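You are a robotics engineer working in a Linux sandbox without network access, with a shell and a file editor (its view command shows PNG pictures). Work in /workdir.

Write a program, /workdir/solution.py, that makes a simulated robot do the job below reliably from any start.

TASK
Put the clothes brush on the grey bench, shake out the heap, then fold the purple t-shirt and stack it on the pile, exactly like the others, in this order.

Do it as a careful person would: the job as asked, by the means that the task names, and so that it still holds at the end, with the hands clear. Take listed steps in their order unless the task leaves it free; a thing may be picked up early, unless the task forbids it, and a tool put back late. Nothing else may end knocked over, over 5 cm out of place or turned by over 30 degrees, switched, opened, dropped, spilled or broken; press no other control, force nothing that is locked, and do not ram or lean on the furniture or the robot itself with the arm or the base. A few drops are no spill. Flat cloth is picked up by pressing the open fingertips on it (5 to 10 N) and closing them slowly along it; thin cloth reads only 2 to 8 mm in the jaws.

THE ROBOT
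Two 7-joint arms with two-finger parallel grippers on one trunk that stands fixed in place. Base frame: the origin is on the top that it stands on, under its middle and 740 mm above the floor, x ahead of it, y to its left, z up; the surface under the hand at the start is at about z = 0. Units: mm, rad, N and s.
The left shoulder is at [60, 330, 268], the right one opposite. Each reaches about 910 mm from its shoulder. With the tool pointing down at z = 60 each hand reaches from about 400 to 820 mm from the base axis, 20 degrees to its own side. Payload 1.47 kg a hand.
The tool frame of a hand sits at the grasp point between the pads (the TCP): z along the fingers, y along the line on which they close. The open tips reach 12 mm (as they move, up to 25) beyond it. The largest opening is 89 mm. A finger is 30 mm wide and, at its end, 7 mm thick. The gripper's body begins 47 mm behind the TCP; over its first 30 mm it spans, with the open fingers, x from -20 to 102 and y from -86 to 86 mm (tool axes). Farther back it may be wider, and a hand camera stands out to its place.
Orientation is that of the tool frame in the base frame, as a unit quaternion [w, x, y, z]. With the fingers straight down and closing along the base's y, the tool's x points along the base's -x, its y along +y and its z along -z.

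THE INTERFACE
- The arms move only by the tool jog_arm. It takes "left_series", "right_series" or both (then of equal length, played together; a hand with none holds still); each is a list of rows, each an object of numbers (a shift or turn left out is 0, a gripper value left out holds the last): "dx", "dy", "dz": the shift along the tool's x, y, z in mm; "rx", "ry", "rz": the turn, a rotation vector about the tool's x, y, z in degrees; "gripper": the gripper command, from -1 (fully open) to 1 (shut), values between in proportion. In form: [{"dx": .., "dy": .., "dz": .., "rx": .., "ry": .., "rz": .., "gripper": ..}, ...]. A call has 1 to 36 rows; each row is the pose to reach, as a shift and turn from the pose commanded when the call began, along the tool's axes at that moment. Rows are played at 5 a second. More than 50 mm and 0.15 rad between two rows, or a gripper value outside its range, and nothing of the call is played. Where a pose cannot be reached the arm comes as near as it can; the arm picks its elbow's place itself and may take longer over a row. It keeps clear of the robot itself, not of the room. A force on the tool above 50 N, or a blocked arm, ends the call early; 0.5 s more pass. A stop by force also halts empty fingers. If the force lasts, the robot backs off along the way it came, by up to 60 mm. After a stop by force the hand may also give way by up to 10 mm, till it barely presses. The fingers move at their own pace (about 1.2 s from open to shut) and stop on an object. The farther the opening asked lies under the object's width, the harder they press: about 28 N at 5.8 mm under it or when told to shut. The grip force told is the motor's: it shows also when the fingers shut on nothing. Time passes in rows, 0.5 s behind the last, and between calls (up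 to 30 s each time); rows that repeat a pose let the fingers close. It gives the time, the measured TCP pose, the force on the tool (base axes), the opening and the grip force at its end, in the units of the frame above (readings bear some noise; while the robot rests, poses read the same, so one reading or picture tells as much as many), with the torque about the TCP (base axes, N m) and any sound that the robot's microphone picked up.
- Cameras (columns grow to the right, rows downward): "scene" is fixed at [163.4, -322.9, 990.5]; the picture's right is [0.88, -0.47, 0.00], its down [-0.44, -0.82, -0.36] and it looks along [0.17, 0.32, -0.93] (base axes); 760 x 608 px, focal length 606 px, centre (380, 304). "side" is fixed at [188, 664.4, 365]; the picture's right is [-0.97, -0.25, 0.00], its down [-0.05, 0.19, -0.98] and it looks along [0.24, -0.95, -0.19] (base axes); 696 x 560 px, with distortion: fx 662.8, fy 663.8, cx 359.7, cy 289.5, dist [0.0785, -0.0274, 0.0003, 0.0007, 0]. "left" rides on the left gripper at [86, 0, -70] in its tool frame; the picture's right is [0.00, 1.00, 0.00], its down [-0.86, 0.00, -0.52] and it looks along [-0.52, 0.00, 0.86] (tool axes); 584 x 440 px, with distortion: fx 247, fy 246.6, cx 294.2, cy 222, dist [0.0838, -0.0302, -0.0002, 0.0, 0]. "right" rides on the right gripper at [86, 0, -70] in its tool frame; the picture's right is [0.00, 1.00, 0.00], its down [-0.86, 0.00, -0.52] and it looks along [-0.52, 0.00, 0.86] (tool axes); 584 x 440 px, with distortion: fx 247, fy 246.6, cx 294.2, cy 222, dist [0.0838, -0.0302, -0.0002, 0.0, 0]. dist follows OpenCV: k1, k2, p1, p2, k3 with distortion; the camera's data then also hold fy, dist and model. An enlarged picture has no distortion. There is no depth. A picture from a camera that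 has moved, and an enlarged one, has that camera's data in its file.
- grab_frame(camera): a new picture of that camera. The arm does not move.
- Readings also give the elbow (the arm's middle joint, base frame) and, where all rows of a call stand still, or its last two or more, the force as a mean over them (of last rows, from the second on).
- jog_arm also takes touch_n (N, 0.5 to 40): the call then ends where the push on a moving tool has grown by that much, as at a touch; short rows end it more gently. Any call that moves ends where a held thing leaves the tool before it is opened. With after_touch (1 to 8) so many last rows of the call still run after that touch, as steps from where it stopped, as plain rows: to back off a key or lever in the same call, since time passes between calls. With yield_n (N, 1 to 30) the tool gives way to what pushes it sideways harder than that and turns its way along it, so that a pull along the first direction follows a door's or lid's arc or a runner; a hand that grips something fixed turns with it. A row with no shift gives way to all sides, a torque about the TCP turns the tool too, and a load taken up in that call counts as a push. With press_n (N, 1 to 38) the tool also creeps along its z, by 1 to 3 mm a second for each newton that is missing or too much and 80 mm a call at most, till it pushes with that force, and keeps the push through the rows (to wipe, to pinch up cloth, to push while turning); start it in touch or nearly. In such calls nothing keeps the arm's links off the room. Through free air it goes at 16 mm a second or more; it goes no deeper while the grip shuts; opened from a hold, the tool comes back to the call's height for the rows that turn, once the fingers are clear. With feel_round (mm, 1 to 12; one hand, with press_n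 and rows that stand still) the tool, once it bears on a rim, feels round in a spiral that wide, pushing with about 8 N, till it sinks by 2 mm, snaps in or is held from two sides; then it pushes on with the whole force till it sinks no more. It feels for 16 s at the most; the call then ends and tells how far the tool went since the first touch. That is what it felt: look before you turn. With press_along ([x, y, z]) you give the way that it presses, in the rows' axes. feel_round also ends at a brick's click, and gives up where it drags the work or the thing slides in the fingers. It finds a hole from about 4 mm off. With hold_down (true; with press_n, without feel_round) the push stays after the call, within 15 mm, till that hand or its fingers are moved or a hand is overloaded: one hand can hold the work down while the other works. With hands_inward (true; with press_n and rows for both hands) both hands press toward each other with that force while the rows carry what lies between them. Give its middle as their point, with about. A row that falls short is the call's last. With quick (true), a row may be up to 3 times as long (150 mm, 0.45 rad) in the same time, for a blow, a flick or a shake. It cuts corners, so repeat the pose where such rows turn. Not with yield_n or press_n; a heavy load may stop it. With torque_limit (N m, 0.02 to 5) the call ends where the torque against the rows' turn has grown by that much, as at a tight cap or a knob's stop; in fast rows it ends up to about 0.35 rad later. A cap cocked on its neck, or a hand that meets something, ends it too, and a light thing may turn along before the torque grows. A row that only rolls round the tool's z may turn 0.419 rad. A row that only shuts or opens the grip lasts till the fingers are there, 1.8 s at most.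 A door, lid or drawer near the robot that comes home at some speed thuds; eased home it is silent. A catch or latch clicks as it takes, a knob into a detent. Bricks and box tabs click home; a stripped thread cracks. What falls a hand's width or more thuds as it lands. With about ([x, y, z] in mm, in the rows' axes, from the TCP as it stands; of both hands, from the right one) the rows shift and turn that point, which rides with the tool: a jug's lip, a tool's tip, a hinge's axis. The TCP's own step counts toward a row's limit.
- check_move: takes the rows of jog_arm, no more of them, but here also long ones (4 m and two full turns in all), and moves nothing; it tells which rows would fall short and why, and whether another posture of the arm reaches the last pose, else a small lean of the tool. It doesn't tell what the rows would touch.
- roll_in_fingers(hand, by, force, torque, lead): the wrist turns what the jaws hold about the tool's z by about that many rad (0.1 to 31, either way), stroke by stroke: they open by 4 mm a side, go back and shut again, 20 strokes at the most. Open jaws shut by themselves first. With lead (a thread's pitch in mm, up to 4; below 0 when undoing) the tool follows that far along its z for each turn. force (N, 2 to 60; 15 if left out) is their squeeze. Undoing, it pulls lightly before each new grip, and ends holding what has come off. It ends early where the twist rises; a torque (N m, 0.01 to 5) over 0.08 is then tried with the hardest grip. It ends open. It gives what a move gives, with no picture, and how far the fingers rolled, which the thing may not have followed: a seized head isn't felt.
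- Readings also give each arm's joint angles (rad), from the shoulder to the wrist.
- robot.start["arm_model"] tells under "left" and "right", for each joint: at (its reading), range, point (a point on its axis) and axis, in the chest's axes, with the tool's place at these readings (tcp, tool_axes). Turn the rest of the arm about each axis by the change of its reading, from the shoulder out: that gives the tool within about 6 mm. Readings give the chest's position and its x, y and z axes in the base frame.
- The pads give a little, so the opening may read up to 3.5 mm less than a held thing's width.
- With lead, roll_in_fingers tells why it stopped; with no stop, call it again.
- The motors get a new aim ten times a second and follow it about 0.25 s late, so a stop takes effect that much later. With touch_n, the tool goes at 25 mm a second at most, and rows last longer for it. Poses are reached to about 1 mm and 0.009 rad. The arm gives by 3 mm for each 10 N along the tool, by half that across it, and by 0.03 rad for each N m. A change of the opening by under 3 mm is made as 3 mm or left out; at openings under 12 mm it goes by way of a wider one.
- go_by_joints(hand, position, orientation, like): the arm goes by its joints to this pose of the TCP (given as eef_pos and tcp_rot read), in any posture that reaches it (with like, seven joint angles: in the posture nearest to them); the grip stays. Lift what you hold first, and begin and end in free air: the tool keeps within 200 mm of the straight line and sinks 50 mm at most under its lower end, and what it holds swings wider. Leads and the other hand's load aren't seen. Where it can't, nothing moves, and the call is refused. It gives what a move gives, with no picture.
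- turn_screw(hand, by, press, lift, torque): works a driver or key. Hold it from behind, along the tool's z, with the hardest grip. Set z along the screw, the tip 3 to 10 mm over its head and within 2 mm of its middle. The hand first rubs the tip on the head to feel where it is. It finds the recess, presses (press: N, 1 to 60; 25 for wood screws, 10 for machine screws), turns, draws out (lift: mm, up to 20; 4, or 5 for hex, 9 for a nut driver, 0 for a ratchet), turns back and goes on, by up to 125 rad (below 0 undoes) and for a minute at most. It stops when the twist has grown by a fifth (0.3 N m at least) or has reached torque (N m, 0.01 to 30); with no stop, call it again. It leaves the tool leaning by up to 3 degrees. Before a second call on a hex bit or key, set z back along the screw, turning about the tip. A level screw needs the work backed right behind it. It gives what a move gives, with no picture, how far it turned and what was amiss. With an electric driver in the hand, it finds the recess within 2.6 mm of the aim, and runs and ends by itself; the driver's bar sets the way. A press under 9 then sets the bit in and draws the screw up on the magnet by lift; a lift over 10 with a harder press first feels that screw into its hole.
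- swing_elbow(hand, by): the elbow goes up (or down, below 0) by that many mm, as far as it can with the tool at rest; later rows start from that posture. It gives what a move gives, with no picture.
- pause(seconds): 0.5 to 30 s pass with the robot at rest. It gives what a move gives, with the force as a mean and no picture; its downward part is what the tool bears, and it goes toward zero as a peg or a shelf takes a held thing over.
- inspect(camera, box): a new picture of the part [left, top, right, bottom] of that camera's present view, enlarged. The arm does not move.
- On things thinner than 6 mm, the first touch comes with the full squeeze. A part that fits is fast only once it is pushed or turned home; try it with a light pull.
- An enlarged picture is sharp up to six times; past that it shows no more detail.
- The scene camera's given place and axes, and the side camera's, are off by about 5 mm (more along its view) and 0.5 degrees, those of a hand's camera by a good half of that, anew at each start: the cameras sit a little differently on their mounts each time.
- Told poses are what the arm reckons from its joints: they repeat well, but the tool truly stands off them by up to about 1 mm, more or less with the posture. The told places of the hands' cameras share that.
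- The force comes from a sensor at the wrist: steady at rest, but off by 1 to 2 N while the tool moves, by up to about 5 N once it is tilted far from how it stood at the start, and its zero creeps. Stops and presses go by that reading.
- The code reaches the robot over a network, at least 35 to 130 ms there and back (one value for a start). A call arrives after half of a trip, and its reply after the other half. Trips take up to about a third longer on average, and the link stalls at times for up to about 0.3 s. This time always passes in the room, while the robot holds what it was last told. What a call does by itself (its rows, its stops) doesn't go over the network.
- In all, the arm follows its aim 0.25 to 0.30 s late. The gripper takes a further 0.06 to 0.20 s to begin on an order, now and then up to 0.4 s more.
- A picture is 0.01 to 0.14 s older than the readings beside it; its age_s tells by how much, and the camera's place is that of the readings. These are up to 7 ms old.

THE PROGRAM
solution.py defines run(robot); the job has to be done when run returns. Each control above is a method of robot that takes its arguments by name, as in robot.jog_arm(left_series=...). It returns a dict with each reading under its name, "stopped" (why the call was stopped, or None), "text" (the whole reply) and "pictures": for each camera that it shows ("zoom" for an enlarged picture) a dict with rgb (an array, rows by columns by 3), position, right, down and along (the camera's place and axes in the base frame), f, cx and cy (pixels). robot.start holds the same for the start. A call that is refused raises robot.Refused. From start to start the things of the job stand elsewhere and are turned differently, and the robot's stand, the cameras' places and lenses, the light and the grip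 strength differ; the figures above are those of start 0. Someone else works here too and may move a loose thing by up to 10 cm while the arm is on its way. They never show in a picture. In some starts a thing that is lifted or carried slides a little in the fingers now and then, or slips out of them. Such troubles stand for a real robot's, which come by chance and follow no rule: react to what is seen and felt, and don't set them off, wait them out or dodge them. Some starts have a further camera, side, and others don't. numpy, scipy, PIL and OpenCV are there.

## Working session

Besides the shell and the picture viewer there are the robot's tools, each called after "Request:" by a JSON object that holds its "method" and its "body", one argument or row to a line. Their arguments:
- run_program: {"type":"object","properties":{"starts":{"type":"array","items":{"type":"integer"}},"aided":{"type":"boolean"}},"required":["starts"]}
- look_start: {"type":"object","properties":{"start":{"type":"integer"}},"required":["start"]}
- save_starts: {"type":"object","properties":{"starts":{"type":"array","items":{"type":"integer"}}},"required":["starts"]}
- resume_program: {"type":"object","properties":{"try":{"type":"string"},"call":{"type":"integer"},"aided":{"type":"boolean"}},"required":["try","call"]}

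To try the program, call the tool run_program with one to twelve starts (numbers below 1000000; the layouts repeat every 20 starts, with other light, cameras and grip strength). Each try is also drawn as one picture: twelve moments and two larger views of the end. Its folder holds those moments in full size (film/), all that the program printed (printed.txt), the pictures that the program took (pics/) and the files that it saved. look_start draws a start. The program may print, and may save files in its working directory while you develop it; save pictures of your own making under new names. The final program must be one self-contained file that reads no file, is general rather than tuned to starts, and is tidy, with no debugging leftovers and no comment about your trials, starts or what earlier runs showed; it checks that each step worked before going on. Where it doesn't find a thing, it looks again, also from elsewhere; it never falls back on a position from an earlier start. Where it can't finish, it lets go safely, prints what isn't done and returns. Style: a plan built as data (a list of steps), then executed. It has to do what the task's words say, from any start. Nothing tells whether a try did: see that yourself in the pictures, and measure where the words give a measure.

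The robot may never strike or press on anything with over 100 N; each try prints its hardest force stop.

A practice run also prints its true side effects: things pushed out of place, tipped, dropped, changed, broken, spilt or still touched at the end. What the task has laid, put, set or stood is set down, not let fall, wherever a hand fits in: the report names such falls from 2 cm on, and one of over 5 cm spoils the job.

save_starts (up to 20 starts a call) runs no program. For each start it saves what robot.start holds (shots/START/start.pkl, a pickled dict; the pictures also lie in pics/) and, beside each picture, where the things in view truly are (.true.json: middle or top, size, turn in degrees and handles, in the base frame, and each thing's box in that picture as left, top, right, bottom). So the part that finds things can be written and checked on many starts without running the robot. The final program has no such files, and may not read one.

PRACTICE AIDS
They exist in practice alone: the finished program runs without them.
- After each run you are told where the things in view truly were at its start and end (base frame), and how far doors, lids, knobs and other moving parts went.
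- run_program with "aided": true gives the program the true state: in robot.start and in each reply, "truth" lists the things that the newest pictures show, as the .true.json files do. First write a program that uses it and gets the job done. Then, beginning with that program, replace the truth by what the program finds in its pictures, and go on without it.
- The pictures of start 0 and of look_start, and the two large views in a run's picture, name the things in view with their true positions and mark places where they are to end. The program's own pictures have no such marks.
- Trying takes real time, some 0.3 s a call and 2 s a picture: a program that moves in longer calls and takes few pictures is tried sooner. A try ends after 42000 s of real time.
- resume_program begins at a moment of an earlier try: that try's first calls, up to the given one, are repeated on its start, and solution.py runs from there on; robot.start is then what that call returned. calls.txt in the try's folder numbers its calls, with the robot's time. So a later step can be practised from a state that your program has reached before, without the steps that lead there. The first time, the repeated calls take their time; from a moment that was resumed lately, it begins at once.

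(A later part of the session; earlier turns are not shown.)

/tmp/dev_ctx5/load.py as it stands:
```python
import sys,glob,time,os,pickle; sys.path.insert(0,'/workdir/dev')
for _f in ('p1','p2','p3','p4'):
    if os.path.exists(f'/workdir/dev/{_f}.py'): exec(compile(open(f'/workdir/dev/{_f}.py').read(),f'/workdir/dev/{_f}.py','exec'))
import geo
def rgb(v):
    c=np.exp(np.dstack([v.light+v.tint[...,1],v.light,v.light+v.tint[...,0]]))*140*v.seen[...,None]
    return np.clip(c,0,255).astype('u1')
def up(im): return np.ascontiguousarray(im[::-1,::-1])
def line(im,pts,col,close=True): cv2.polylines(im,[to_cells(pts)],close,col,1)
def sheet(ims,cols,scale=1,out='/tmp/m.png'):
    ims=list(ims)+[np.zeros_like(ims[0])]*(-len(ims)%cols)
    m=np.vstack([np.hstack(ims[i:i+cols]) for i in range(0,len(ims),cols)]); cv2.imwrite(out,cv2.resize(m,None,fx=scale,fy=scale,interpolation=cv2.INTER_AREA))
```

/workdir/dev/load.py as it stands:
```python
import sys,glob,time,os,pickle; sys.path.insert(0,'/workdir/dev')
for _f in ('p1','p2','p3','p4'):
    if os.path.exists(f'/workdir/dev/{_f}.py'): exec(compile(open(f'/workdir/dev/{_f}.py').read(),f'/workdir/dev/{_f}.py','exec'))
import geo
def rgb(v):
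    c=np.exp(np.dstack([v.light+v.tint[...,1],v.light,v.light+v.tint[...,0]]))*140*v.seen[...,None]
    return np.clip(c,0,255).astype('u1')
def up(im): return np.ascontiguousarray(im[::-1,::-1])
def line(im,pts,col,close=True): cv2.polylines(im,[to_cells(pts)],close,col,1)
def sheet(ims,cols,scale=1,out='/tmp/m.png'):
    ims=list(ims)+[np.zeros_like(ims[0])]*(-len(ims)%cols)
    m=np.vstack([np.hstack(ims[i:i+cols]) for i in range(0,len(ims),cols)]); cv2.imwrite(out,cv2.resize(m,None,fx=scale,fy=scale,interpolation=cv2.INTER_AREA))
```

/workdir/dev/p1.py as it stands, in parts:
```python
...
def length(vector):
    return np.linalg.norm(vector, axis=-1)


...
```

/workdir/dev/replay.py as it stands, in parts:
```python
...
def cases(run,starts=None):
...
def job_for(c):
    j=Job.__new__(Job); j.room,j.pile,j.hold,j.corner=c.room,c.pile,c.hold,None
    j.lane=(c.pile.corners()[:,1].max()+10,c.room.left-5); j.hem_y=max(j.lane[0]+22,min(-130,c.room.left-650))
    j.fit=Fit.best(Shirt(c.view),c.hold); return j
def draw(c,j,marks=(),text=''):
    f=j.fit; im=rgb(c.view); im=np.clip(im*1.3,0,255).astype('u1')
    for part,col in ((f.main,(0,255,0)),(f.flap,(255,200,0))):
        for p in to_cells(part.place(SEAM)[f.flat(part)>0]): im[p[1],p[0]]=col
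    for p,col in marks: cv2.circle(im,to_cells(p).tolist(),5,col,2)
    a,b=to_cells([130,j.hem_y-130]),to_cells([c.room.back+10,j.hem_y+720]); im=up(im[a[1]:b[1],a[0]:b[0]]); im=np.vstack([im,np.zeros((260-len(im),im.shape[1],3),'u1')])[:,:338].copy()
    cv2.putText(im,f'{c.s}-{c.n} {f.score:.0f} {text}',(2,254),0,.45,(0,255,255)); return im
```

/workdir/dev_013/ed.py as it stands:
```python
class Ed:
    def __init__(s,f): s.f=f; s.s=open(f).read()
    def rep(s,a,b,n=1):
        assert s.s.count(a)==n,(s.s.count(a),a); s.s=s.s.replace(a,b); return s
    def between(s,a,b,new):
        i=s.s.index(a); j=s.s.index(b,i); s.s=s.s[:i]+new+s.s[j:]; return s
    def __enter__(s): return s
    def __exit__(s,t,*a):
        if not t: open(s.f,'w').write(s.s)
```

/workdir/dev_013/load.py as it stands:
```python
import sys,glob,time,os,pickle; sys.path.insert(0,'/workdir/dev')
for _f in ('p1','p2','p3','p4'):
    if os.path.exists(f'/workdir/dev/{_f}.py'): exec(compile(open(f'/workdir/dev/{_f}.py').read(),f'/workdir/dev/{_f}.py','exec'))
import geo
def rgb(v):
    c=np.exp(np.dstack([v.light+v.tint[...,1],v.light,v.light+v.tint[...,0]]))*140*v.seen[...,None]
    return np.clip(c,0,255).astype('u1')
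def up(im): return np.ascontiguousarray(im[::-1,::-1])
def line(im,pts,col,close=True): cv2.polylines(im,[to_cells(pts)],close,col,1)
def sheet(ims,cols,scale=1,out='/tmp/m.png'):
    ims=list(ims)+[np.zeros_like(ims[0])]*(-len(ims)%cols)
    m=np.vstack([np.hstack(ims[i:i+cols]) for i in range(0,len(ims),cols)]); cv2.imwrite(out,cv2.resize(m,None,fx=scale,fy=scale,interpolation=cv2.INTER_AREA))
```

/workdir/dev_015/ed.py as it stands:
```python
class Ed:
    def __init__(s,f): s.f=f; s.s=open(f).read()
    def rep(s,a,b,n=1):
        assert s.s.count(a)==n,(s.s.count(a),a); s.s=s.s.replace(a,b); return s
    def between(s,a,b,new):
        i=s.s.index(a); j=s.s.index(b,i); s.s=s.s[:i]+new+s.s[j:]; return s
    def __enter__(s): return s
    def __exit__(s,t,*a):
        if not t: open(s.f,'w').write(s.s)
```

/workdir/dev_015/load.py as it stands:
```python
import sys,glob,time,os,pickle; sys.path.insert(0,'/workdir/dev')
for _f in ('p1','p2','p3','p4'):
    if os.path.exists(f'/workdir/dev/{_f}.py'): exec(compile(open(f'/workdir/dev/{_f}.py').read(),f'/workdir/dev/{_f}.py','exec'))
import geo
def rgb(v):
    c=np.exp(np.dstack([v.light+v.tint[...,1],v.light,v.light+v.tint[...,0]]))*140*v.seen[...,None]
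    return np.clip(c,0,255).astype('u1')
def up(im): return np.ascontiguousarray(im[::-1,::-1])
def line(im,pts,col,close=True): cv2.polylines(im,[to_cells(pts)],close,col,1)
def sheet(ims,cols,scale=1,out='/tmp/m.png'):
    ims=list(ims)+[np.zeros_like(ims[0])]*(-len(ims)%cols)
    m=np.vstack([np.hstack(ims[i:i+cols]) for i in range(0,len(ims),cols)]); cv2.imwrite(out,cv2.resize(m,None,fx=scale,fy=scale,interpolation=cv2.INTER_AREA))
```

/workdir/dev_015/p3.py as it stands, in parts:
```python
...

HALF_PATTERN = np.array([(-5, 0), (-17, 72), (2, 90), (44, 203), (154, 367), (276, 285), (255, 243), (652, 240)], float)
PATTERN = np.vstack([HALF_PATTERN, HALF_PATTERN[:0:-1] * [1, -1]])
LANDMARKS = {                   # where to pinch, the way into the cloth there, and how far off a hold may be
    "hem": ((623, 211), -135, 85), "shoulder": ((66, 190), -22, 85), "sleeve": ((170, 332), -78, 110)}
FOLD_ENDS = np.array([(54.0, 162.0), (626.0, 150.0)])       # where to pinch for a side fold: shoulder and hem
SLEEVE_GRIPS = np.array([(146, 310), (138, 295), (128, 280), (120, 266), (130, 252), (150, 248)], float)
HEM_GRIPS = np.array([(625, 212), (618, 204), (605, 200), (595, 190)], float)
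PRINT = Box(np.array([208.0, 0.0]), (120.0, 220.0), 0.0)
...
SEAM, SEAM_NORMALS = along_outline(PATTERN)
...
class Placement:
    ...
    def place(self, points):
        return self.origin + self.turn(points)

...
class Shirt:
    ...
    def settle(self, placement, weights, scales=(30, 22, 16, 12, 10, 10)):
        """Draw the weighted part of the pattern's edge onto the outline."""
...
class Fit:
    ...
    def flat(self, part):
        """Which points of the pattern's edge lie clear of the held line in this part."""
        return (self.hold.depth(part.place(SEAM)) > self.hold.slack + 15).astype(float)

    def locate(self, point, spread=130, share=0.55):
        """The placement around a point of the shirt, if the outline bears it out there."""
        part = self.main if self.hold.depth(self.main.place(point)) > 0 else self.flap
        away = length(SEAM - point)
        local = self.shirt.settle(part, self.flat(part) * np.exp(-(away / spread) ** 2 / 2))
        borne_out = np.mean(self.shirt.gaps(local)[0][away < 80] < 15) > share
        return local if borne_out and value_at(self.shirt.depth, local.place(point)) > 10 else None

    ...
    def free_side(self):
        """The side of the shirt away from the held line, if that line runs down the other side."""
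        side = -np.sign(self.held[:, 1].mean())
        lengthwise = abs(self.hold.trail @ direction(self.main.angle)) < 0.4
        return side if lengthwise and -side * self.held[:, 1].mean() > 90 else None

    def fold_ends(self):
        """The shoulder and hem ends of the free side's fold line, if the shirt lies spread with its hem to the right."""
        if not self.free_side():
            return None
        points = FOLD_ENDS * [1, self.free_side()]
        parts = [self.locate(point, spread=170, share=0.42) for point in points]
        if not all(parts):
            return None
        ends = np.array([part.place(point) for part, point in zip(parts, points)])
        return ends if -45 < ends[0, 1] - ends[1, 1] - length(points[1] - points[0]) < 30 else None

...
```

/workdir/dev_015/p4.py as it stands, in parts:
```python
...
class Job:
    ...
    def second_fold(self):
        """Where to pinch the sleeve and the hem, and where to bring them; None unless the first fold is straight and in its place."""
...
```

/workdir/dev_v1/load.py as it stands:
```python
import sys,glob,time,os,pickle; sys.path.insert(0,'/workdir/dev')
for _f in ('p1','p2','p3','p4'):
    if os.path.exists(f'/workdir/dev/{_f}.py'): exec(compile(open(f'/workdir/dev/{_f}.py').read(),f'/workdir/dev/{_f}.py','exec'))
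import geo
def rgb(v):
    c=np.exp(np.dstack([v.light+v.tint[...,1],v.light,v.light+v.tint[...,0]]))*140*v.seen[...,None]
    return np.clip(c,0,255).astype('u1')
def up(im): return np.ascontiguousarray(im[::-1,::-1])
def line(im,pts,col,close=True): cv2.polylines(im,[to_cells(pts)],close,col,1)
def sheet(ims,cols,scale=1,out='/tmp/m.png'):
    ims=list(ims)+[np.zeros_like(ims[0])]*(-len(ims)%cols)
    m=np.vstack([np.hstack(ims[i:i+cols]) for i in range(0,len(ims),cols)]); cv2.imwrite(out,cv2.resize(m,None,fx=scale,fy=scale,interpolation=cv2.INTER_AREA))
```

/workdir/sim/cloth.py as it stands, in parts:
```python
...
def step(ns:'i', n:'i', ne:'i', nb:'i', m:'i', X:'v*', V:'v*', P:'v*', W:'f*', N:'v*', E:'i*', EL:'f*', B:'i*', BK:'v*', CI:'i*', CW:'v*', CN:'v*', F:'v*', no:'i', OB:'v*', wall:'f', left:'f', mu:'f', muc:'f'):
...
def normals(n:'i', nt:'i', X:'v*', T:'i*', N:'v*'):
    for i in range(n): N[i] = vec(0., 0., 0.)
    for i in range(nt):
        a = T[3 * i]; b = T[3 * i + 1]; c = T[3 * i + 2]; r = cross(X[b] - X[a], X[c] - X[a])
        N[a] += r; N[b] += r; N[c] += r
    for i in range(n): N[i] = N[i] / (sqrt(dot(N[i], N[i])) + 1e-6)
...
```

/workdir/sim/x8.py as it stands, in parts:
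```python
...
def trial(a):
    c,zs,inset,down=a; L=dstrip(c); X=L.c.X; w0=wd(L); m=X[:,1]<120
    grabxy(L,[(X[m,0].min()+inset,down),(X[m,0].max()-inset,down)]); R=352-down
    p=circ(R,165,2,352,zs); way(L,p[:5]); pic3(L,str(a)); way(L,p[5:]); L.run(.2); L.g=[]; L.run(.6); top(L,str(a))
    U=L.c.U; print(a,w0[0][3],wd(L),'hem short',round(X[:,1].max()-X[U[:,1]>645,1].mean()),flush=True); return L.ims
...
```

```bash
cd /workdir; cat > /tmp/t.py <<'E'
import json,glob,numpy as np,collections
T=[json.loads(l) for f in glob.glob('/workdir/runs/016_*/trial.jsonl') for l in open(f)]
print(len(T), 'errors', sum('error' in t for t in T), set(t['error'] for t in T if 'error' in t))
T=[t for t in T if 'error' not in t]
print('stops', collections.Counter((t['why'] or '')[:90] for t in T))
for key in ('r','clean','force','mode','kind','rel'):
    for v in sorted({t[key] for t in T}):
        S=[t for t in T if t[key]==v]; U=[t for t in S if 'touch_n' in t['opt']]
        print(key,v,len(S),'touch',sum(bool(t['why']) for t in U),'/',len(U),'offset %.1f'%np.mean([t['offset'] for t in S]),'F0z %.1f'%np.mean([t['F0'][2] for t in S]),'F1z %.1f max %.1f'%(np.mean([t['F1'][2] for t in S]),max(t['F1'][2] for t in S)),'q3 %.2f'%np.mean([t['q'][2] for t in S]),'dt %.1f'%np.mean([t['dt'] for t in S]),'miss %.1f'%np.mean([t['miss'] for t in S]))
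print(max(t['q'][2] for t in T))
for t in T:
    if t['why']: print(t)
E
python3 /tmp/t.py | cut -c1-420 | head -50
```

```text
693 errors 0 set()
stops Counter({'': 531, 'stopped in row 3 (right hand): the force on the tool changed by as much as was asked; the ': 101, 'stopped in row 2 (right hand): the force on the tool changed by as much as was asked; the ': 27, 'stopped in row 4 (right hand): the force on the tool changed by as much as was asked; the ': 20, 'stopped in row 5 (right hand): the force on the tool changed by as much as was asked; the ': 7, 'sto
r 305 382 touch 92 / 127 offset 0.0 F0z 5.3 F1z 1.3 max 12.5 q3 0.39 dt 2.6 miss 5.2
r 450 311 touch 70 / 101 offset -0.1 F0z 5.2 F1z 0.9 max 7.3 q3 0.14 dt 2.8 miss 4.6
clean False 342 touch 87 / 120 offset 0.0 F0z 5.1 F1z 1.0 max 9.4 q3 0.62 dt 2.7 miss 5.2
clean True 351 touch 75 / 108 offset -0.1 F0z 5.4 F1z 1.1 max 12.5 q3 -0.05 dt 2.7 miss 4.6
force 3 217 touch 10 / 72 offset 0.9 F0z 0.9 F1z 0.3 max 4.4 q3 0.24 dt 3.0 miss 1.1
force 6 476 touch 152 / 156 offset -0.4 F0z 7.3 F1z 1.5 max 12.5 q3 0.29 dt 2.5 miss 6.6
mode press 133 touch 0 / 0 offset 0.0 F0z 5.1 F1z 0.2 max 1.8 q3 0.25 dt 2.8 miss 1.1
mode rise 125 touch 39 / 54 offset 0.1 F0z 5.2 F1z 1.7 max 11.1 q3 0.28 dt 2.3 miss 6.1
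mode rows 286 touch 83 / 115 offset -0.0 F0z 5.4 F1z 1.3 max 12.5 q3 0.29 dt 2.3 miss 5.9
mode slow 149 touch 40 / 59 offset -0.1 F0z 5.3 F1z 1.1 max 9.0 q3 0.29 dt 3.5 miss 5.4
kind end 161 touch 33 / 47 offset -0.1 F0z 5.0 F1z 0.9 max 7.3 q3 0.23 dt 2.9 miss 4.6
kind hem 532 touch 129 / 181 offset 0.0 F0z 5.3 F1z 1.1 max 12.5 q3 0.29 dt 2.6 miss 5.0
rel -70 67 touch 14 / 17 offset 0.0 F0z 5.6 F1z 1.0 max 7.3 q3 0.23 dt 2.8 miss 3.7
rel -41 365 touch 83 / 128 offset 0.0 F0z 5.2 F1z 1.1 max 12.5 q3 0.31 dt 2.7 miss 4.9
rel -24 261 touch 65 / 83 offset -0.1 F0z 5.3 F1z 1.0 max 10.5 q3 0.24 dt 2.7 miss 5.2
1.25
{'r': 450, 'clean': False, 'force': 6, 'mode': 'rows', 'kind': 'end', 'touch': True, 'rel': -24, 'offset': -0.9403187380139446, 'F0': [-1.2, 2.4, 6.5], 'q': [-1.639, 0.258, 0.058, 2.409, 0.37, 0.445, -0.017], 'opt': {'touch_n': 10}, 'why': "stopped in row 2 (right hand): the force on the tool changed by as much as was asked; the commanded pose now lies on the row's line, as far along as the tool got", 'gap': 50.4, 'F
{'r': 305, 'clean': False, 'force': 6, 'mode': 'slow', 'kind': 'hem', 'touch': True, 'rel': -41, 'offset': -0.40985032278462175, 'F0': [-0.6, 1.5, 7.6], 'q': [-2.618, -0.257, 1.171, 2.892, 0.85, 0.414, -0.03], 'opt': {'touch_n': 10}, 'why': "stopped in row 4 (right hand): the force on the tool changed by as much as was asked; the commanded pose now lies on the row's line, as far along as the tool got", 'gap': 46.3, '
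{'r': 305, 'clean': False, 'force': 6, 'mode': 'rise', 'kind': 'hem', 'touch': True, 'rel': -41, 'offset': -0.4016421528188845, 'F0': [-0.2, 1.4, 7.9], 'q': [-2.429, -0.18, 0.862, 2.915, 0.667, 0.346, 0.099], 'opt': {'touch_n': 10}, 'why': "stopped in row 3 (right hand): the force on the tool changed by as much as was asked; the commanded pose now lies on the row's line, as far along as the tool got", 'gap': 40.0, 'F
{'r': 305, 'clean': False, 'force': 6, 'mode': 'rows', 'kind': 'hem', 'touch': True, 'rel': -24, 'offset': -0.8029351036437626, 'F0': [-0.4, 1.5, 7.3], 'q': [-2.407, -0.119, 0.724, 2.876, 0.508, 0.363, -0.108], 'opt': {'touch_n': 10}, 'why': "stopped in row 3 (right hand): the force on the tool changed by as much as was asked; the commanded pose now lies on the row's line, as far along as the tool got", 'gap': 39.6, 
{'r': 305, 'clean': False, 'force': 6, 'mode': 'rows', 'kind': 'hem', 'touch': True, 'rel': -41, 'offset': -0.5979554103977742, 'F0': [0.6, 1.8, 6.2], 'q': [-2.45, -0.183, 0.892, 2.911, 0.684, 0.353, 0.091], 'opt': {'touch_n': 10}, 'why': "stopped in row 4 (right hand): the force on the tool changed by as much as was asked; the commanded pose now lies on the row's line, as far along as the tool got", 'gap': 33.2, 'F1
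{'r': 450, 'clean': True, 'force': 6, 'mode': 'rows', 'kind': 'hem', 'touch': True, 'rel': -70, 'offset': -0.2938162194936682, 'F0': [1.3, 2.4, 7.3], 'q': [-1.588, 0.211, -0.052, 2.508, 0.154, 0.33, 1.059], 'opt': {'touch_n': 10}, 'why': "stopped in row 3 (right hand): the force on the tool changed by as much as was asked; the commanded pose now lies on the row's line, as far along as the tool got", 'gap': 40.0, 'F1'
{'r': 450, 'clean': False, 'force': 6, 'mode': 'rise', 'kind': 'end', 'touch': True, 'rel': -70, 'offset': -0.30992862040448976, 'F0': [-0.5, 2.5, 6.0], 'q': [-2.103, 0.215, 0.532, 2.585, -0.138, 0.202, 1.248], 'opt': {'touch_n': 10}, 'why': "stopped in row 3 (right hand): the force on the tool changed by as much as was asked; the commanded pose now lies on the row's line, as far along as the tool got", 'gap': 44.4, 
{'r': 305, 'clean': False, 'force': 6, 'mode': 'rows', 'kind': 'hem', 'touch': True, 'rel': -41, 'offset': -0.7075483092682306, 'F0': [0.4, 1.9, 6.6], 'q': [-2.426, -0.171, 0.813, 2.916, 0.635, 0.339, 0.12], 'opt': {'touch_n': 10}, 'why': "stopped in row 2 (right hand): the force on the tool changed by as much as was asked; the commanded pose now lies on the row's line, as far along as the tool got", 'gap': 46.3, 'F1
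{'r': 450, 'clean': False, 'force': 6, 'mode': 'rows', 'kind': 'end', 'touch': True, 'rel': -41, 'offset': -0.7513797930172164, 'F0': [0.2, 1.5, 5.5], 'q': [-2.222, 0.274, 0.607, 2.491, -0.01, 0.33, 0.574], 'opt': {'touch_n': 10}, 'why': "stopped in row 4 (right hand): the force on the tool changed by as much as was asked; the commanded pose now lies on the row's line, as far along as the tool got", 'gap': 37.9, 'F1'
{'r': 305, 'clean': True, 'force': 6, 'mode': 'slow', 'kind': 'hem', 'touch': True, 'rel': -41, 'offset': -0.6057736738391855, 'F0': [-0.5, 2.5, 8.2], 'q': [-1.548, -0.133, -0.073, 2.944, 0.26, 0.274, 0.384], 'opt': {'touch_n': 10}, 'why': "stopped in row 3 (right hand): the force on the tool changed by as much as was asked; the commanded pose now lies on the row's line, as far along as the tool got", 'gap': 49.1, 'F
{'r': 450, 'clean': False, 'force': 6, 'mode': 'rise', 'kind': 'hem', 'touch': True, 'rel': -41, 'offset': -0.40994555576045233, 'F0': [0.3, 1.4, 5.3], 'q': [-1.777, 0.246, 0.208, 2.449, 0.075, 0.396, 0.567], 'opt': {'touch_n': 10}, 'why': "stopped in row 3 (right hand): the force on the tool changed by as much as was asked; the commanded pose now lies on the row's line, as far along as the tool got", 'gap': 40.5, 'F
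{'r': 305, 'clean': False, 'force': 6, 'mode': 'rise', 'kind': 'hem', 'touch': True, 'rel': -24, 'offset': -0.6055064992070252, 'F0': [-1.1, 1.5, 7.5], 'q': [-2.512, -0.155, 1.012, 2.866, 0.628, 0.386, -0.195], 'opt': {'touch_n': 10}, 'why': "stopped in row 3 (right hand): the force on the tool changed by as much as was asked; the commanded pose now lies on the row's line, as far along as the tool got", 'gap': 40.7, 
{'r': 450, 'clean': True, 'force': 6, 'mode': 'slow', 'kind': 'hem', 'touch': True, 'rel': -24, 'offset': -0.8037639075940328, 'F0': [-0.6, 2.7, 7.3], 'q': [-1.819, 0.269, 0.141, 2.402, 0.134, 0.44, 0.204], 'opt': {'touch_n': 10}, 'why': "stopped in row 9 (right hand): the force on the tool changed by as much as was asked; the commanded pose now lies on the row's line, as far along as the tool got", 'gap': 30.8, 'F1'
{'r': 450, 'clean': True, 'force': 6, 'mode': 'rows', 'kind': 'hem', 'touch': True, 'rel': -24, 'offset': -0.19520467373197636, 'F0': [-0.9, 2.6, 7.1], 'q': [-1.789, 0.272, 0.056, 2.386, 0.194, 0.457, 0.155], 'opt': {'touch_n': 10}, 'why': "stopped in row 4 (right hand): the force on the tool changed by as much as was asked; the commanded pose now lies on the row's line, as far along as the tool got", 'gap': 34.4, 'F
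{'r': 305, 'clean': True, 'force': 6, 'mode': 'rise', 'kind': 'hem', 'touch': True, 'rel': -41, 'offset': -0.4997650972222951, 'F0': [-0.1, 2.5, 7.3], 'q': [-1.564, -0.136, -0.079, 2.948, 0.265, 0.278, 0.384], 'opt': {'touch_n': 10}, 'why': "stopped in row 2 (right hand): the force on the tool changed by as much as was asked; the commanded pose now lies on the row's line, as far along as the tool got", 'gap': 46.8, '
{'r': 305, 'clean': True, 'force': 6, 'mode': 'rows', 'kind': 'hem', 'touch': True, 'rel': -24, 'offset': -0.8079587314390695, 'F0': [-1.2, 2.2, 7.9], 'q': [-1.501, -0.098, -0.084, 2.894, 0.272, 0.325, 0.051], 'opt': {'touch_n': 10}, 'why': "stopped in row 2 (right hand): the force on the tool changed by as much as was asked; the commanded pose now lies on the row's line, as far along as the tool got", 'gap': 46.1, '
{'r': 450, 'clean': False, 'force': 6, 'mode': 'rise', 'kind': 'hem', 'touch': True, 'rel': -70, 'offset': -0.5164532537206634, 'F0': [0.2, 1.9, 7.7], 'q': [-2.269, 0.267, 0.599, 2.492, -0.314, 0.358, 1.408], 'opt': {'touch_n': 10}, 'why': "stopped in row 3 (right hand): the force on the tool changed by as much as was asked; the commanded pose now lies on the row's line, as far along as the tool got", 'gap': 39.6, 'F
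{'r': 305, 'clean': True, 'force': 6, 'mode': 'rise', 'kind': 'hem', 'touch': True, 'rel': -41, 'offset': -1.209870386641275, 'F0': [-0.6, 3.8, 10.1], 'q': [-1.578, -0.129, -0.098, 2.943, 0.239, 0.279, 0.407], 'opt': {'touch_n': 10}, 'why': "stopped in row 4 (right hand): the force on the tool changed by as much as was asked; the commanded pose now lies on the row's line, as far along as the tool got", 'gap': 35.1, '
{'r': 450, 'clean': True, 'force': 6, 'mode': 'rows', 'kind': 'hem', 'touch': True, 'rel': -70, 'offset': -0.2985064657827339, 'F0': [0.2, 1.5, 7.2], 'q': [-1.585, 0.211, -0.026, 2.506, 0.136, 0.33, 1.072], 'opt': {'touch_n': 10}, 'why': "stopped in row 3 (right hand): the force on the tool changed by as much as was asked; the commanded pose now lies on the row's line, as far along as the tool got", 'gap': 40.0, 'F1'
{'r': 305, 'clean': False, 'force': 6, 'mode': 'slow', 'kind': 'hem', 'touch': True, 'rel': -24, 'offset': -0.8030357930485055, 'F0': [-0.6, 1.8, 7.0], 'q': [-2.248, -0.113, 0.595, 2.882, 0.469, 0.354, -0.084], 'opt': {'touch_n': 10}, 'why': "stopped in row 3 (right hand): the force on the tool changed by as much as was asked; the commanded pose now lies on the row's line, as far along as the tool got", 'gap': 48.4, 
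{'r': 305, 'clean': True, 'force': 6, 'mode': 'rows', 'kind': 'hem', 'touch': True, 'rel': -24, 'offset': -1.018516562429693, 'F0': [-1.0, 3.2, 9.0], 'q': [-1.6, -0.098, -0.096, 2.894, 0.255, 0.325, 0.07], 'opt': {'touch_n': 10}, 'why': "stopped in row 3 (right hand): the force on the tool changed by as much as was asked; the commanded pose now lies on the row's line, as far along as the tool got", 'gap': 40.0, 'F1':
{'r': 450, 'clean': False, 'force': 6, 'mode': 'rows', 'kind': 'hem', 'touch': True, 'rel': -41, 'offset': -0.5913850873643591, 'F0': [-0.2, 3.3, 8.8], 'q': [-1.915, 0.248, 0.206, 2.45, 0.096, 0.389, 0.539], 'opt': {'touch_n': 10}, 'why': "stopped in row 3 (right hand): the force on the tool changed by as much as was asked; the commanded pose now lies on the row's line, as far along as the tool got", 'gap': 40.5, 'F1
{'r': 305, 'clean': True, 'force': 6, 'mode': 'rows', 'kind': 'hem', 'touch': True, 'rel': -24, 'offset': -0.40802880445434386, 'F0': [0.4, 2.0, 5.4], 'q': [-1.524, -0.101, -0.089, 2.894, 0.265, 0.328, 0.066], 'opt': {'touch_n': 10}, 'why': "stopped in row 2 (right hand): the force on the tool changed by as much as was asked; the commanded pose now lies on the row's line, as far along as the tool got", 'gap': 46.8, '
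{'r': 450, 'clean': True, 'force': 6, 'mode': 'rows', 'kind': 'hem', 'touch': True, 'rel': -70, 'offset': 0.11812442874292284, 'F0': [-0.1, 1.7, 6.9], 'q': [-1.471, 0.209, -0.023, 2.513, 0.14, 0.319, 1.065], 'opt': {'touch_n': 10}, 'why': "stopped in row 3 (right hand): the force on the tool changed by as much as was asked; the commanded pose now lies on the row's line, as far along as the tool got", 'gap': 40.0, 'F1
{'r': 305, 'clean': True, 'force': 6, 'mode': 'rise', 'kind': 'hem', 'touch': True, 'rel': -24, 'offset': -0.5053622975105165, 'F0': [0.1, 2.0, 6.1], 'q': [-1.663, -0.096, -0.119, 2.887, 0.269, 0.33, 0.056], 'opt': {'touch_n': 10}, 'why': "stopped in row 3 (right hand): the force on the tool changed by as much as was asked; the commanded pose now lies on the row's line, as far along as the tool got", 'gap': 40.0, 'F1
{'r': 450, 'clean': True, 'force': 6, 'mode': 'slow', 'kind': 'end', 'touch': True, 'rel': -70, 'offset': -0.816439415165279, 'F0': [0.9, 2.9, 7.9], 'q': [-1.499, 0.183, -0.016, 2.576, 0.325, 0.22, 0.904], 'opt': {'touch_n': 10}, 'why': "stopped in row 3 (right hand): the force on the tool changed by as much as was asked; the commanded pose now lies on the row's line, as far along as the tool got", 'gap': 53.2, 'F1':
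{'r': 305, 'clean': False, 'force': 6, 'mode': 'rows', 'kind': 'hem', 'touch': True, 'rel': -41, 'offset': -0.29314260291751726, 'F0': [0.3, 1.4, 6.3], 'q': [-2.506, -0.178, 0.86, 2.913, 0.675, 0.346, 0.089], 'opt': {'touch_n': 10}, 'why': "stopped in row 3 (right hand): the force on the tool changed by as much as was asked; the commanded pose now lies on the row's line, as far along as the tool got", 'gap': 40.0, 'F
{'r': 450, 'clean': False, 'force': 3, 'mode': 'rows', 'kind': 'hem', 'touch': True, 'rel': -70, 'offset': 0.20689961646676291, 'F0': [0.4, 0.5, 3.0], 'q': [-2.215, 0.257, 0.588, 2.506, -0.29, 0.339, 1.384], 'opt': {'touch_n': 10}, 'why': "stopped in row 7 (right hand): the force on the tool changed by as much as was asked; the commanded pose now lies on the row's line, as far along as the tool got", 'gap': 15.9, 'F1
{'r': 450, 'clean': False, 'force': 6, 'mode': 'rows', 'kind': 'hem', 'touch': True, 'rel': -41, 'offset': -0.4041668379027117, 'F0': [-0.1, 2.3, 6.7], 'q': [-1.751, 0.246, 0.182, 2.447, 0.096, 0.396, 0.539], 'opt': {'touch_n': 10}, 'why': "stopped in row 3 (right hand): the force on the tool changed by as much as was asked; the commanded pose now lies on the row's line, as far along as the tool got", 'gap': 39.6, 'F
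{'r': 305, 'clean': True, 'force': 6, 'mode': 'rise', 'kind': 'hem', 'touch': True, 'rel': -41, 'offset': -0.20207838316245574, 'F0': [-0.9, 1.9, 8.5], 'q': [-1.553, -0.136, -0.073, 2.944, 0.26, 0.283, 0.377], 'opt': {'touch_n': 10}, 'why': "stopped in row 3 (right hand): the force on the tool changed by as much as was asked; the commanded pose now lies on the row's line, as far along as the tool got", 'gap': 40.8, '
{'r': 450, 'clean': False, 'force': 6, 'mode': 'rows', 'kind': 'hem', 'touch': True, 'rel': -41, 'offset': -0.20399661373366218, 'F0': [0.3, 1.6, 5.6], 'q': [-1.922, 0.25, 0.29, 2.45, 0.028, 0.393, 0.593], 'opt': {'touch_n': 10}, 'why': "stopped in row 3 (right hand): the force on the tool changed by as much as was asked; the commanded pose now lies on the row's line, as far along as the tool got", 'gap': 40.8, 'F1':
{'r': 305, 'clean': True, 'force': 6, 'mode': 'slow', 'kind': 'hem', 'touch': True, 'rel': -41, 'offset': -0.30795433428701546, 'F0': [-0.5, 1.8, 7.0], 'q': [-1.569, -0.134, -0.089, 2.941, 0.25, 0.283, 0.387], 'opt': {'touch_n': 10}, 'why': "stopped in row 3 (right hand): the force on the tool changed by as much as was asked; the commanded pose now lies on the row's line, as far along as the tool got", 'gap': 50.4, 'Exception ignored on flushing sys.stdout:
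BrokenPipeError: [Errno 32] Broken pipe
```

```bash
cd /workdir/dev; cat > /tmp/ed2.py <<'E'
from ed import Ed
with Ed('p3.py') as e:
    e.rep('(652, 240)]','(664, 240)]')
    e.rep('"hem": ((623, 211)','"hem": ((635, 211)')
    e.rep('(626.0, 150.0)','(638.0, 150.0)')
    e.rep('[(625, 212), (618, 204), (605, 200), (595, 190)]','[(637, 212), (630, 204), (617, 200), (607, 190)]')
    e.rep('if -45 < ends[0, 1] - ends[1, 1] - length(points[1] - points[0]) < 30','if -55 < ends[0, 1] - ends[1, 1] - length(points[1] - points[0]) < 40')
E
PYTHONPATH=. python3 /tmp/ed2.py; ls /tmp/rp | wc -l; cat > /tmp/t.py <<'E'
import sys; sys.path.insert(0,'/workdir/dev')
from replay import *
ims=[]
for c in cases('015'):
    if not c.step.startswith('fold the first') and not (c.lay=='lay_toward'): continue
    j=job_for(c); f=j.fit
    if not f.free_side() or c.true is None: continue
    side=f.free_side(); neck=np.array(c.true['neck'])
    loc=f.locate(FOLD_ENDS[0]*[1,side],spread=170,share=0)
    row=[]
    for sp in (60,90,130):
        part=f.shirt.settle(f.main,f.flat(f.main)*np.exp(-(length(SEAM-[0,0])/sp)**2/2)); row.append(part.place([0,0])[0]-neck[0])
    part=f.shirt.settle(loc,f.flat(loc)*np.exp(-(length(SEAM-[0,20*side])/90)**2/2)) if loc else f.main
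    print(c.s,c.n,c.step[:14].ljust(14),'score %4.0f'%f.score,'ends',f.fold_ends() is not None,'shoulder-based %4.0f'%((loc.place(FOLD_ENDS[0]*[1,side])[0]-162-neck[0]) if loc else 999),'main %4.0f'%(f.main.place([0,0])[0]-neck[0]),'neck fits',np.round(row),'%4.0f'%(part.place([0,0])[0]-neck[0]))
    ims.append(draw(c,j,[(neck,(0,0,255)),(part.place([0,0]),(255,255,255))]))
sheet(ims,5,1.0)
E
time python3 /tmp/t.py
```

```text
83
40 9 spread the shi score  617 ends True shoulder-based  -12 main   21 neck fits [4. 2. 0.]    5
40 12 fold the first score  802 ends True shoulder-based  -45 main  -21 neck fits [-2.  4.  1.]   -3
40 15 fold the first score  997 ends True shoulder-based  -22 main  -13 neck fits [-4. -4. -6.]   -2
42 19 spread the shi score  889 ends True shoulder-based   -3 main    6 neck fits [6. 7. 5.]   11
42 22 fold the first score  827 ends True shoulder-based    3 main   -1 neck fits [6. 7. 7.]   10
42 38 spread the shi score  817 ends True shoulder-based  -22 main  -11 neck fits [ -6. -13. -26.]  -18
43 25 spread the shi score  644 ends True shoulder-based    5 main   18 neck fits [5. 4. 4.]    5
43 28 fold the first score  754 ends True shoulder-based   -2 main    8 neck fits [-1. -1. -2.]    5
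43 31 fold the first score  763 ends True shoulder-based  -10 main   -9 neck fits [1. 4. 1.]    9
43 34 spread the shi score  770 ends True shoulder-based   -8 main   -9 neck fits [2. 5. 2.]    9
43 37 fold the first score  783 ends True shoulder-based   -4 main    3 neck fits [-0.  0. -2.]    4
43 40 spread the shi score  810 ends True shoulder-based   -4 main    2 neck fits [ 0.  0. -2.]    4
43 43 spread the shi score  895 ends True shoulder-based    0 main   -1 neck fits [2. 3. 1.]    8
43 46 fold the first score  832 ends True shoulder-based   -2 main    8 neck fits [4. 4. 2.]    8
47 28 spread the shi score  861 ends True shoulder-based  -36 main  -14 neck fits [-2. -1. -4.]   -8
47 31 fold the first score  941 ends True shoulder-based    2 main    5 neck fits [2. 2. 2.]    3
47 34 fold the first score  894 ends True shoulder-based   -8 main  -12 neck fits [-6. -6. -6.]   -6
49 13 spread the shi score  239 ends False shoulder-based   -7 main   -7 neck fits [-2. -1. -3.]    5
49 20 fold the first score  603 ends True shoulder-based   -4 main    9 neck fits [5. 6. 0.]   11
49 23 fold the first score  827 ends True shoulder-based  -12 main   -5 neck fits [5. 6. 4.]    6
52 9 spread the shi score  607 ends True shoulder-based  -30 main  -30 neck fits [-7. -8. -9.]   -7
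52 11 fold the first score  880 ends True shoulder-based  -10 main   -8 neck fits [20. 22. 16.]   20
52 13 fold the first score 1019 ends True shoulder-based  -18 main  -11 neck fits [6. 7. 7.]    7
53 12 spread the shi score  715 ends True shoulder-based  -25 main  -19 neck fits [-3. -2. -4.]    3
53 15 fold the first score  986 ends True shoulder-based   -4 main  -16 neck fits [ 1.  1. -1.]    2
53 18 fold the first score  954 ends True shoulder-based   -2 main   -3 neck fits [4. 4. 1.]    9
53 32 spread the shi score  955 ends True shoulder-based  -16 main  -14 neck fits [-4. -2. -4.]    3
53 35 fold the first score 1041 ends True shoulder-based   -6 main  -10 neck fits [-1. -1. -2.]    1
55 12 spread the shi score  332 ends True shoulder-based  -54 main  -40 neck fits [-25. -45. -47.] -109
55 15 fold the first score  888 ends True shoulder-based    2 main   18 neck fits [8. 7. 5.]   11
55 22 spread the shi score  845 ends True shoulder-based  -15 main  -26 neck fits [-5.  2.  0.]    6
55 40 spread the shi score  487 ends False shoulder-based  -76 main  -52 neck fits [-64. -67. -67.] -102
56 21 spread the shi score  249 ends False shoulder-based    5 main    2 neck fits [8. 9. 9.]   11
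56 29 spread the shi score  847 ends True shoulder-based  -55 main  -24 neck fits [ -3.  -8. -23.] -103
56 32 fold the first score  915 ends True shoulder-based   -4 main   -7 neck fits [15. 16. 15.]   15
56 35 fold the first score  960 ends True shoulder-based   -7 main  -24 neck fits [-4. -4. -4.]   -3
57 16 spread the shi score  715 ends True shoulder-based  -15 main   -9 neck fits [-3. -1. -2.]    4
57 19 fold the first score  896 ends True shoulder-based  -14 main  -23 neck fits [-7. -7. -8.]   -5
59 9 spread the shi score  882 ends True shoulder-based  -22 main  -15 neck fits [ -4.  -3. -12.]    2
59 11 fold the first score 1004 ends True shoulder-based   -5 main   -4 neck fits [-0. -0. -1.]    1
59 23 spread the shi score  723 ends True shoulder-based  -15 main   28 neck fits [ 8.  2. -2.]    5
59 25 fold the first score  779 ends True shoulder-based  -32 main  -23 neck fits [-12.  16.   7.]   16
59 27 fold the first score  915 ends True shoulder-based  -12 main  -11 neck fits [-3. -3. -5.]   -3
real	0m21.575s
user	0m20.278s
sys	0m0.524s
```

```bash
cd /workdir/dev; cat > /tmp/t.py <<'E'
import sys; sys.path.insert(0,'/workdir/dev')
from replay import *
prev=None
for c in cases('015'):
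    if not c.step.startswith('fold the first') and not (c.lay=='lay_toward'): prev=None; continue
    j=job_for(c); f=j.fit; ends=f.fold_ends(); shirt=f.shirt
    if ends is None or c.true is None: prev=None; continue
    neck=np.array(c.true['neck']); oc=np.array(c.true['own_corners'])
    if c.step.startswith('fold the first') and prev:
        fold = shirt.edge[(shirt.normals[:, 0] < -0.8) & (shirt.edge[:, 1] < ends[0, 1]) & (shirt.edge[:, 1] > ends[1, 1])]
        line=np.polyfit(fold[:,1],fold[:,0],1); res=np.abs(np.polyval(line, fold[:, 1]) - fold[:, 0]).max()
        far=oc[:2][np.argmax(oc[:2,0])]; near=oc[:2][np.argmin(oc[:2,0])]
        top=fold[fold[:,1]>ends[0,1]-70]
        print(c.s,c.n,'pinch lateral %4.0f'%(prev[0][0,0]-prev[1][0]),'down %3.0f'%(prev[1][1]-prev[0][0,1]),'-> half %4.0f (local %4.0f)'%(neck[0]-np.polyval(line,neck[1]-50),neck[0]-top[:,0].mean()),
              '| hem: pinch from far corner %4.0f'%(prev[2][0]-prev[0][1,0]),'-> far corner to fold %4.0f'%(far[0]-np.polyval(line,far[1])),'flap corner to fold %4.0f'%(near[0]-np.polyval(line,near[1])),'hem est %4.0f'%(ends[1,0]-150-np.polyval(line,ends[1,1])),'res %.0f'%res,'ok',j.second_fold() is not None, 'slope %.1f'%np.degrees(line[0]))
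    prev=(ends,neck,oc[:2][np.argmax(oc[:2,0])])
E
time python3 /tmp/t.py
```

```text
40 12 pinch lateral  150 down  34 -> half  145 (local  145) | hem: pinch from far corner   60 -> far corner to fold  362 flap corner to fold   76 hem est  141 res 3 ok False slope 0.0
40 15 pinch lateral  117 down  26 -> half  134 (local  135) | hem: pinch from far corner   72 -> far corner to fold  349 flap corner to fold   94 hem est  135 res 3 ok False slope -0.5
42 22 pinch lateral  159 down  43 -> half  150 (local  154) | hem: pinch from far corner   81 -> far corner to fold  390 flap corner to fold   87 hem est  153 res 8 ok True slope 1.4
43 28 pinch lateral  167 down  33 -> half  162 (local  164) | hem: pinch from far corner   69 -> far corner to fold  369 flap corner to fold   77 hem est  136 res 3 ok False slope 0.3
43 31 pinch lateral  160 down  49 -> half  153 (local  156) | hem: pinch from far corner   84 -> far corner to fold  371 flap corner to fold   85 hem est  137 res 3 ok True slope 0.9
43 37 pinch lateral  154 down  39 -> half  150 (local  151) | hem: pinch from far corner   83 -> far corner to fold  372 flap corner to fold   84 hem est  139 res 3 ok True slope -0.3
43 46 pinch lateral  162 down  33 -> half  149 (local  152) | hem: pinch from far corner   47 -> far corner to fold  358 flap corner to fold   94 hem est  138 res 4 ok True slope 0.2
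47 31 pinch lateral  126 down  30 -> half  138 (local  139) | hem: pinch from far corner   74 -> far corner to fold  370 flap corner to fold   81 hem est  147 res 4 ok False slope -0.5
47 34 pinch lateral  164 down  53 -> half  159 (local  160) | hem: pinch from far corner   73 -> far corner to fold  350 flap corner to fold   87 hem est  142 res 3 ok True slope -0.6
49 23 pinch lateral  158 down  61 -> half  155 (local  155) | hem: pinch from far corner   80 -> far corner to fold  321 flap corner to fold   64 hem est  120 res 4 ok True slope -1.2
52 11 pinch lateral  132 down  46 -> half  120 (local  121) | hem: pinch from far corner   85 -> far corner to fold  377 flap corner to fold   68 hem est  139 res 10 ok False slope -1.5
52 13 pinch lateral  152 down  33 -> half  149 (local  151) | hem: pinch from far corner   89 -> far corner to fold  369 flap corner to fold   55 hem est  143 res 9 ok True slope -0.8
53 15 pinch lateral  137 down  40 -> half  120 (local  120) | hem: pinch from far corner   35 -> far corner to fold  356 flap corner to fold   32 hem est  148 res 5 ok True slope -1.2
53 18 pinch lateral  158 down  48 -> half  149 (local  148) | hem: pinch from far corner   59 -> far corner to fold  347 flap corner to fold   48 hem est  133 res 7 ok True slope -0.6
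53 35 pinch lateral  146 down  38 -> half  145 (local  142) | hem: pinch from far corner   70 -> far corner to fold  375 flap corner to fold   73 hem est  152 res 3 ok True slope -1.7
55 15 pinch lateral  108 down   9 -> half   89 (local   89) | hem: pinch from far corner   83 -> far corner to fold  297 flap corner to fold  101 hem est   75 res 2 ok False slope -0.8
56 32 pinch lateral  107 down  25 -> half   97 (local   99) | hem: pinch from far corner   80 -> far corner to fold  354 flap corner to fold   84 hem est  127 res 4 ok False slope 0.3
56 35 pinch lateral  158 down  41 -> half  154 (local  152) | hem: pinch from far corner   77 -> far corner to fold  350 flap corner to fold   78 hem est  134 res 5 ok True slope -0.1
57 19 pinch lateral  147 down  40 -> half  156 (local  152) | hem: pinch from far corner   65 -> far corner to fold  355 flap corner to fold   79 hem est  144 res 5 ok True slope -2.4
59 11 pinch lateral  140 down  34 -> half  131 (local  137) | hem: pinch from far corner   70 -> far corner to fold  369 flap corner to fold  107 hem est  126 res 7 ok True slope 0.6
59 25 pinch lateral  147 down  25 -> half  137 (local  138) | hem: pinch from far corner   54 -> far corner to fold  367 flap corner to fold   64 hem est  157 res 5 ok False slope -0.4
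59 27 pinch lateral  130 down  30 -> half  138 (local  141) | hem: pinch from far corner   60 -> far corner to fold  329 flap corner to fold   67 hem est  136 res 6 ok True slope -0.8
real	0m20.924s
user	0m20.724s
sys	0m0.456s
```

```bash
cd /workdir; for s in 52 57; do echo == $s; sed -n '/square the shirt up/,$p' runs/015_start$s/log.txt | grep 'OP\|< edges\|TRUE {\|PACKET\|press_n: 6' | cut -c1-260; done; grep -h 'TRUE pink' runs/015_start5[27]/log.txt | head -3; python3 - <<'E'
import json,glob
for f in sorted(glob.glob('/workdir/shots/12/pics/*.true.json'))[:1]:
    d=json.load(open(f)); print({k:v for k,v in d.items() if k!='things'})
    for t in d['things']: print(t)
E
```

```text
== 52
 493.7 TRUE {centre: [-10.0, -3.0], corners: [[-152.0, 131.0], [-149.0, -152.0], [168.0, -118.0], [149.0, 118.0]], top_z: 102.0, own_corners: [[151.0, 44.0], [144.0, -67.0], [-12.0, 23.0], [-5.0, 118.0]], lies_open: 0.2, neck: [114.0, 13.0]}
 493.7 < edges_on_pile [-161.9, 166.9, -154.1, 130.0]
 493.7 PACKET Box([334.6, -587.1], (328.6, 284.0), 8.6)
 493.7 OP shoulders d 56.0
 505.4   jog 6 {press_n: 6}  | r [420, -489, 58, -83, 0] gap 3.6 g11.9 F[-0.3, -0.3, 5.9] e[109, -352, 561] q[-0.9, 0.0, 0.4, -0.0, 1.0]
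 515.6   jog 6 {press_n: 6}  | r [445, -672, 57, -83, 0] gap 3.6 g28.4 F[1.2, 0.3, 5.6] e[156, -447, 524] q[-1.0, 0.4, 0.3, -0.1, 0.8]
 523.1 TRUE {centre: [8.0, -6.0], corners: [[-133.0, 130.0], [-129.0, -154.0], [175.0, -125.0], [168.0, 116.0]], top_z: 87.0, own_corners: [[164.0, 34.0], [157.0, -69.0], [0.0, 22.0], [-3.0, 120.0]], lies_open: 0.2, neck: [169.0, 8.0]}
 523.1 < edges_on_pile [-140.1, 195.8, -156.1, 131.8]
 523.1 PACKET Box([360.6, -583.2], (334.4, 289.0), 9.0)
 523.1 OP side15 d 52.2
 535.4 TRUE {centre: [7.0, -4.0], corners: [[-137.0, 129.0], [-127.0, -153.0], [173.0, -124.0], [168.0, 116.0]], top_z: 84.0, own_corners: [[163.0, 34.0], [158.0, -68.0], [1.0, 25.0], [-3.0, 122.0]], lies_open: 0.2, neck: [168.0, 9.0]}
 535.4 < edges_on_pile [-140.6, 193.6, -154.9, 131.4]
 535.4 PACKET Box([359.7, -582.5], (333.2, 286.7), 9.0)
 535.4 OP back d 55.5
 545.5 TRUE {centre: [4.0, -3.0], corners: [[-146.0, 129.0], [-134.0, -154.0], [173.0, -124.0], [166.0, 117.0]], top_z: 79.0, own_corners: [[163.0, 34.0], [157.0, -68.0], [1.0, 25.0], [-3.0, 122.0]], lies_open: 0.3, neck: [168.0, 9.0]}
 545.5 < edges_on_pile [-148.1, 191.7, -154.7, 131.8]
 545.5 PACKET Box([354.1, -583.1], (337.8, 287.0), 9.1)
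== 57
 591.1 TRUE {centre: [1.0, 14.0], corners: [[-152.0, -128.0], [153.0, -132.0], [181.0, 125.0], [-128.0, 151.0]], top_z: 99.0, own_corners: [[158.0, 76.0], [162.0, -57.0], [-6.0, 22.0], [-4.0, 105.0]], lies_open: 0.3, neck: [158.0, 20.0]}
 591.1 < edges_on_pile [-154.1, 185.0, -136.2, 159.2]
 591.1 PACKET Box([412.9, -392.2], (336.6, 291.7), -16.6)
 591.1 OP shoulders d 45.7
 599.4   jog 6 {press_n: 6}  | r [539, -327, 58, 76, 0] gap 7.5 g15.7 F[0.7, -0.9, 6.5] e[182, -327, 539] q[0.0, 0.2, -0.0, 0.0, -1.3]
 615.2   jog 6 {press_n: 6}  | r [497, -505, 56, 76, 0] gap 8.3 g4.3 F[-0.1, 0.7, 6.1] e[173, -363, 541] q[-0.2, 0.2, -0.2, 0.1, -1.8]
 622.7 TRUE {centre: [14.0, 16.0], corners: [[-139.0, -124.0], [158.0, -136.0], [196.0, 127.0], [-104.0, 162.0]], top_z: 89.0, own_corners: [[192.0, 77.0], [164.0, -59.0], [-0.0, 28.0], [10.0, 108.0]], lies_open: 0.3, neck: [176.0, 18.0]}
 622.7 < edges_on_pile [-137.2, 194.0, -136.6, 165.8]
 622.7 PACKET Box([426.9, -393.3], (324.7, 299.9), -17.4)
 622.7 OP side d 56.0
 631.0 TRUE {centre: [14.0, 13.0], corners: [[-140.0, -124.0], [158.0, -136.0], [194.0, 126.0], [-106.0, 158.0]], top_z: 89.0, own_corners: [[190.0, 76.0], [164.0, -60.0], [2.0, 21.0], [8.0, 104.0]], lies_open: 0.3, neck: [176.0, 17.0]}
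 631.0 < edges_on_pile [-136.6, 193.6, -136.9, 161.2]
 631.0 PACKET Box([427.2, -396.5], (323.7, 293.8), -17.1)
 631.0 OP back d 56.0
 640.7 TRUE {centre: [10.0, 13.0], corners: [[-144.0, -124.0], [158.0, -136.0], [193.0, 127.0], [-111.0, 158.0]], top_z: 89.0, own_corners: [[189.0, 75.0], [163.0, -59.0], [1.0, 26.0], [4.0, 103.0]], lies_open: 0.3, neck: [176.0, 17.0]}
 640.7 < edges_on_pile [-140.9, 191.7, -136.2, 157.1]
 640.7 PACKET Box([423.2, -396.8], (327.6, 289.4), -17.0)
 640.7 OP turn d 56.0
 650.0 TRUE {centre: [10.0, 13.0], corners: [[-144.0, -124.0], [158.0, -136.0], [193.0, 127.0], [-111.0, 158.0]], top_z: 88.0, own_corners: [[189.0, 75.0], [164.0, -59.0], [2.0, 28.0], [5.0, 104.0]], lies_open: 0.3, neck: [176.0, 17.0]}
 650.0 < edges_on_pile [-140.6, 192.9, -136.9, 158.0]
 650.0 PACKET Box([424.3, -397.0], (327.6, 290.6), -17.0)
 493.7 TRUE pink [2.9, 1.0] -1.0
 523.1 TRUE pink [2.9, 1.0] -1.0
 535.4 TRUE pink [3.9, 0.9] -1.0
{'time_s': 0.0}
{'name': 'clothes brush', 'centre': [302.0, -481.0, 59.0], 'size': [126.0, 42.0, 30.0], 'yaw': -1.0, 'tilt': 0, 'foot_top_z': [44.0, 74.0]}
{'name': 'grey bench', 'top': [295.0, -303.0, 0.0], 'size': [1380.0, 780.0], 'yaw': -90.0}
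{'name': 'purple t-shirt', 'centre': [287.0, -70.0, 44.0], 'corners': [[197.0, 1.0, 3.0], [221.0, -215.0, 7.0], [395.0, -141.0, 10.0], [350.0, 5.0, 62.0]], 'top_z': 144.0, 'own_corners': [[193.0, -78.0, 3.0], [297.0, -52.0, 2.0], [206.0, -195.0, 12.0], [218.0, -11.0, 1.0]], 'lies_open': 0.12, 'neck': [396.0, -102.0, 4.0], 'box': [116, 25, 287, 188]}
{'name': 'folded pink t-shirt', 'centre': [335.0, -578.0, 34.0], 'size': [286.0, 372.0, 20.0], 'yaw': -84.0, 'tilt': 0, 'foot_top_z': [25.0, 44.0], 'box': [-6, 141, 37, 227]}
{'name': 'laundry tray', 'centre': [325.0, 215.0, 25.0], 'size': [310.0, 230.0, 50.0], 'yaw': 166.0, 'tilt': 0, 'foot_top_z': [0.0, 50.0], 'box': [310, -5, 546, 232]}
{'name': 'folded grey t-shirt', 'centre': [349.0, -566.0, 14.0], 'size': [286.0, 372.0, 20.0], 'yaw': -86.0, 'tilt': 0, 'foot_top_z': [1.0, 27.0], 'box': [-6, 114, 50, 225]}
{'name': 'shirt board', 'centre': [341.0, -573.0, 3.0], 'size': [320.0, 390.0, 5.0], 'yaw': -85.0, 'tilt': 0, 'foot_top_z': [0.0, 5.0], 'box': [-6, 85, 84, 234]}
```

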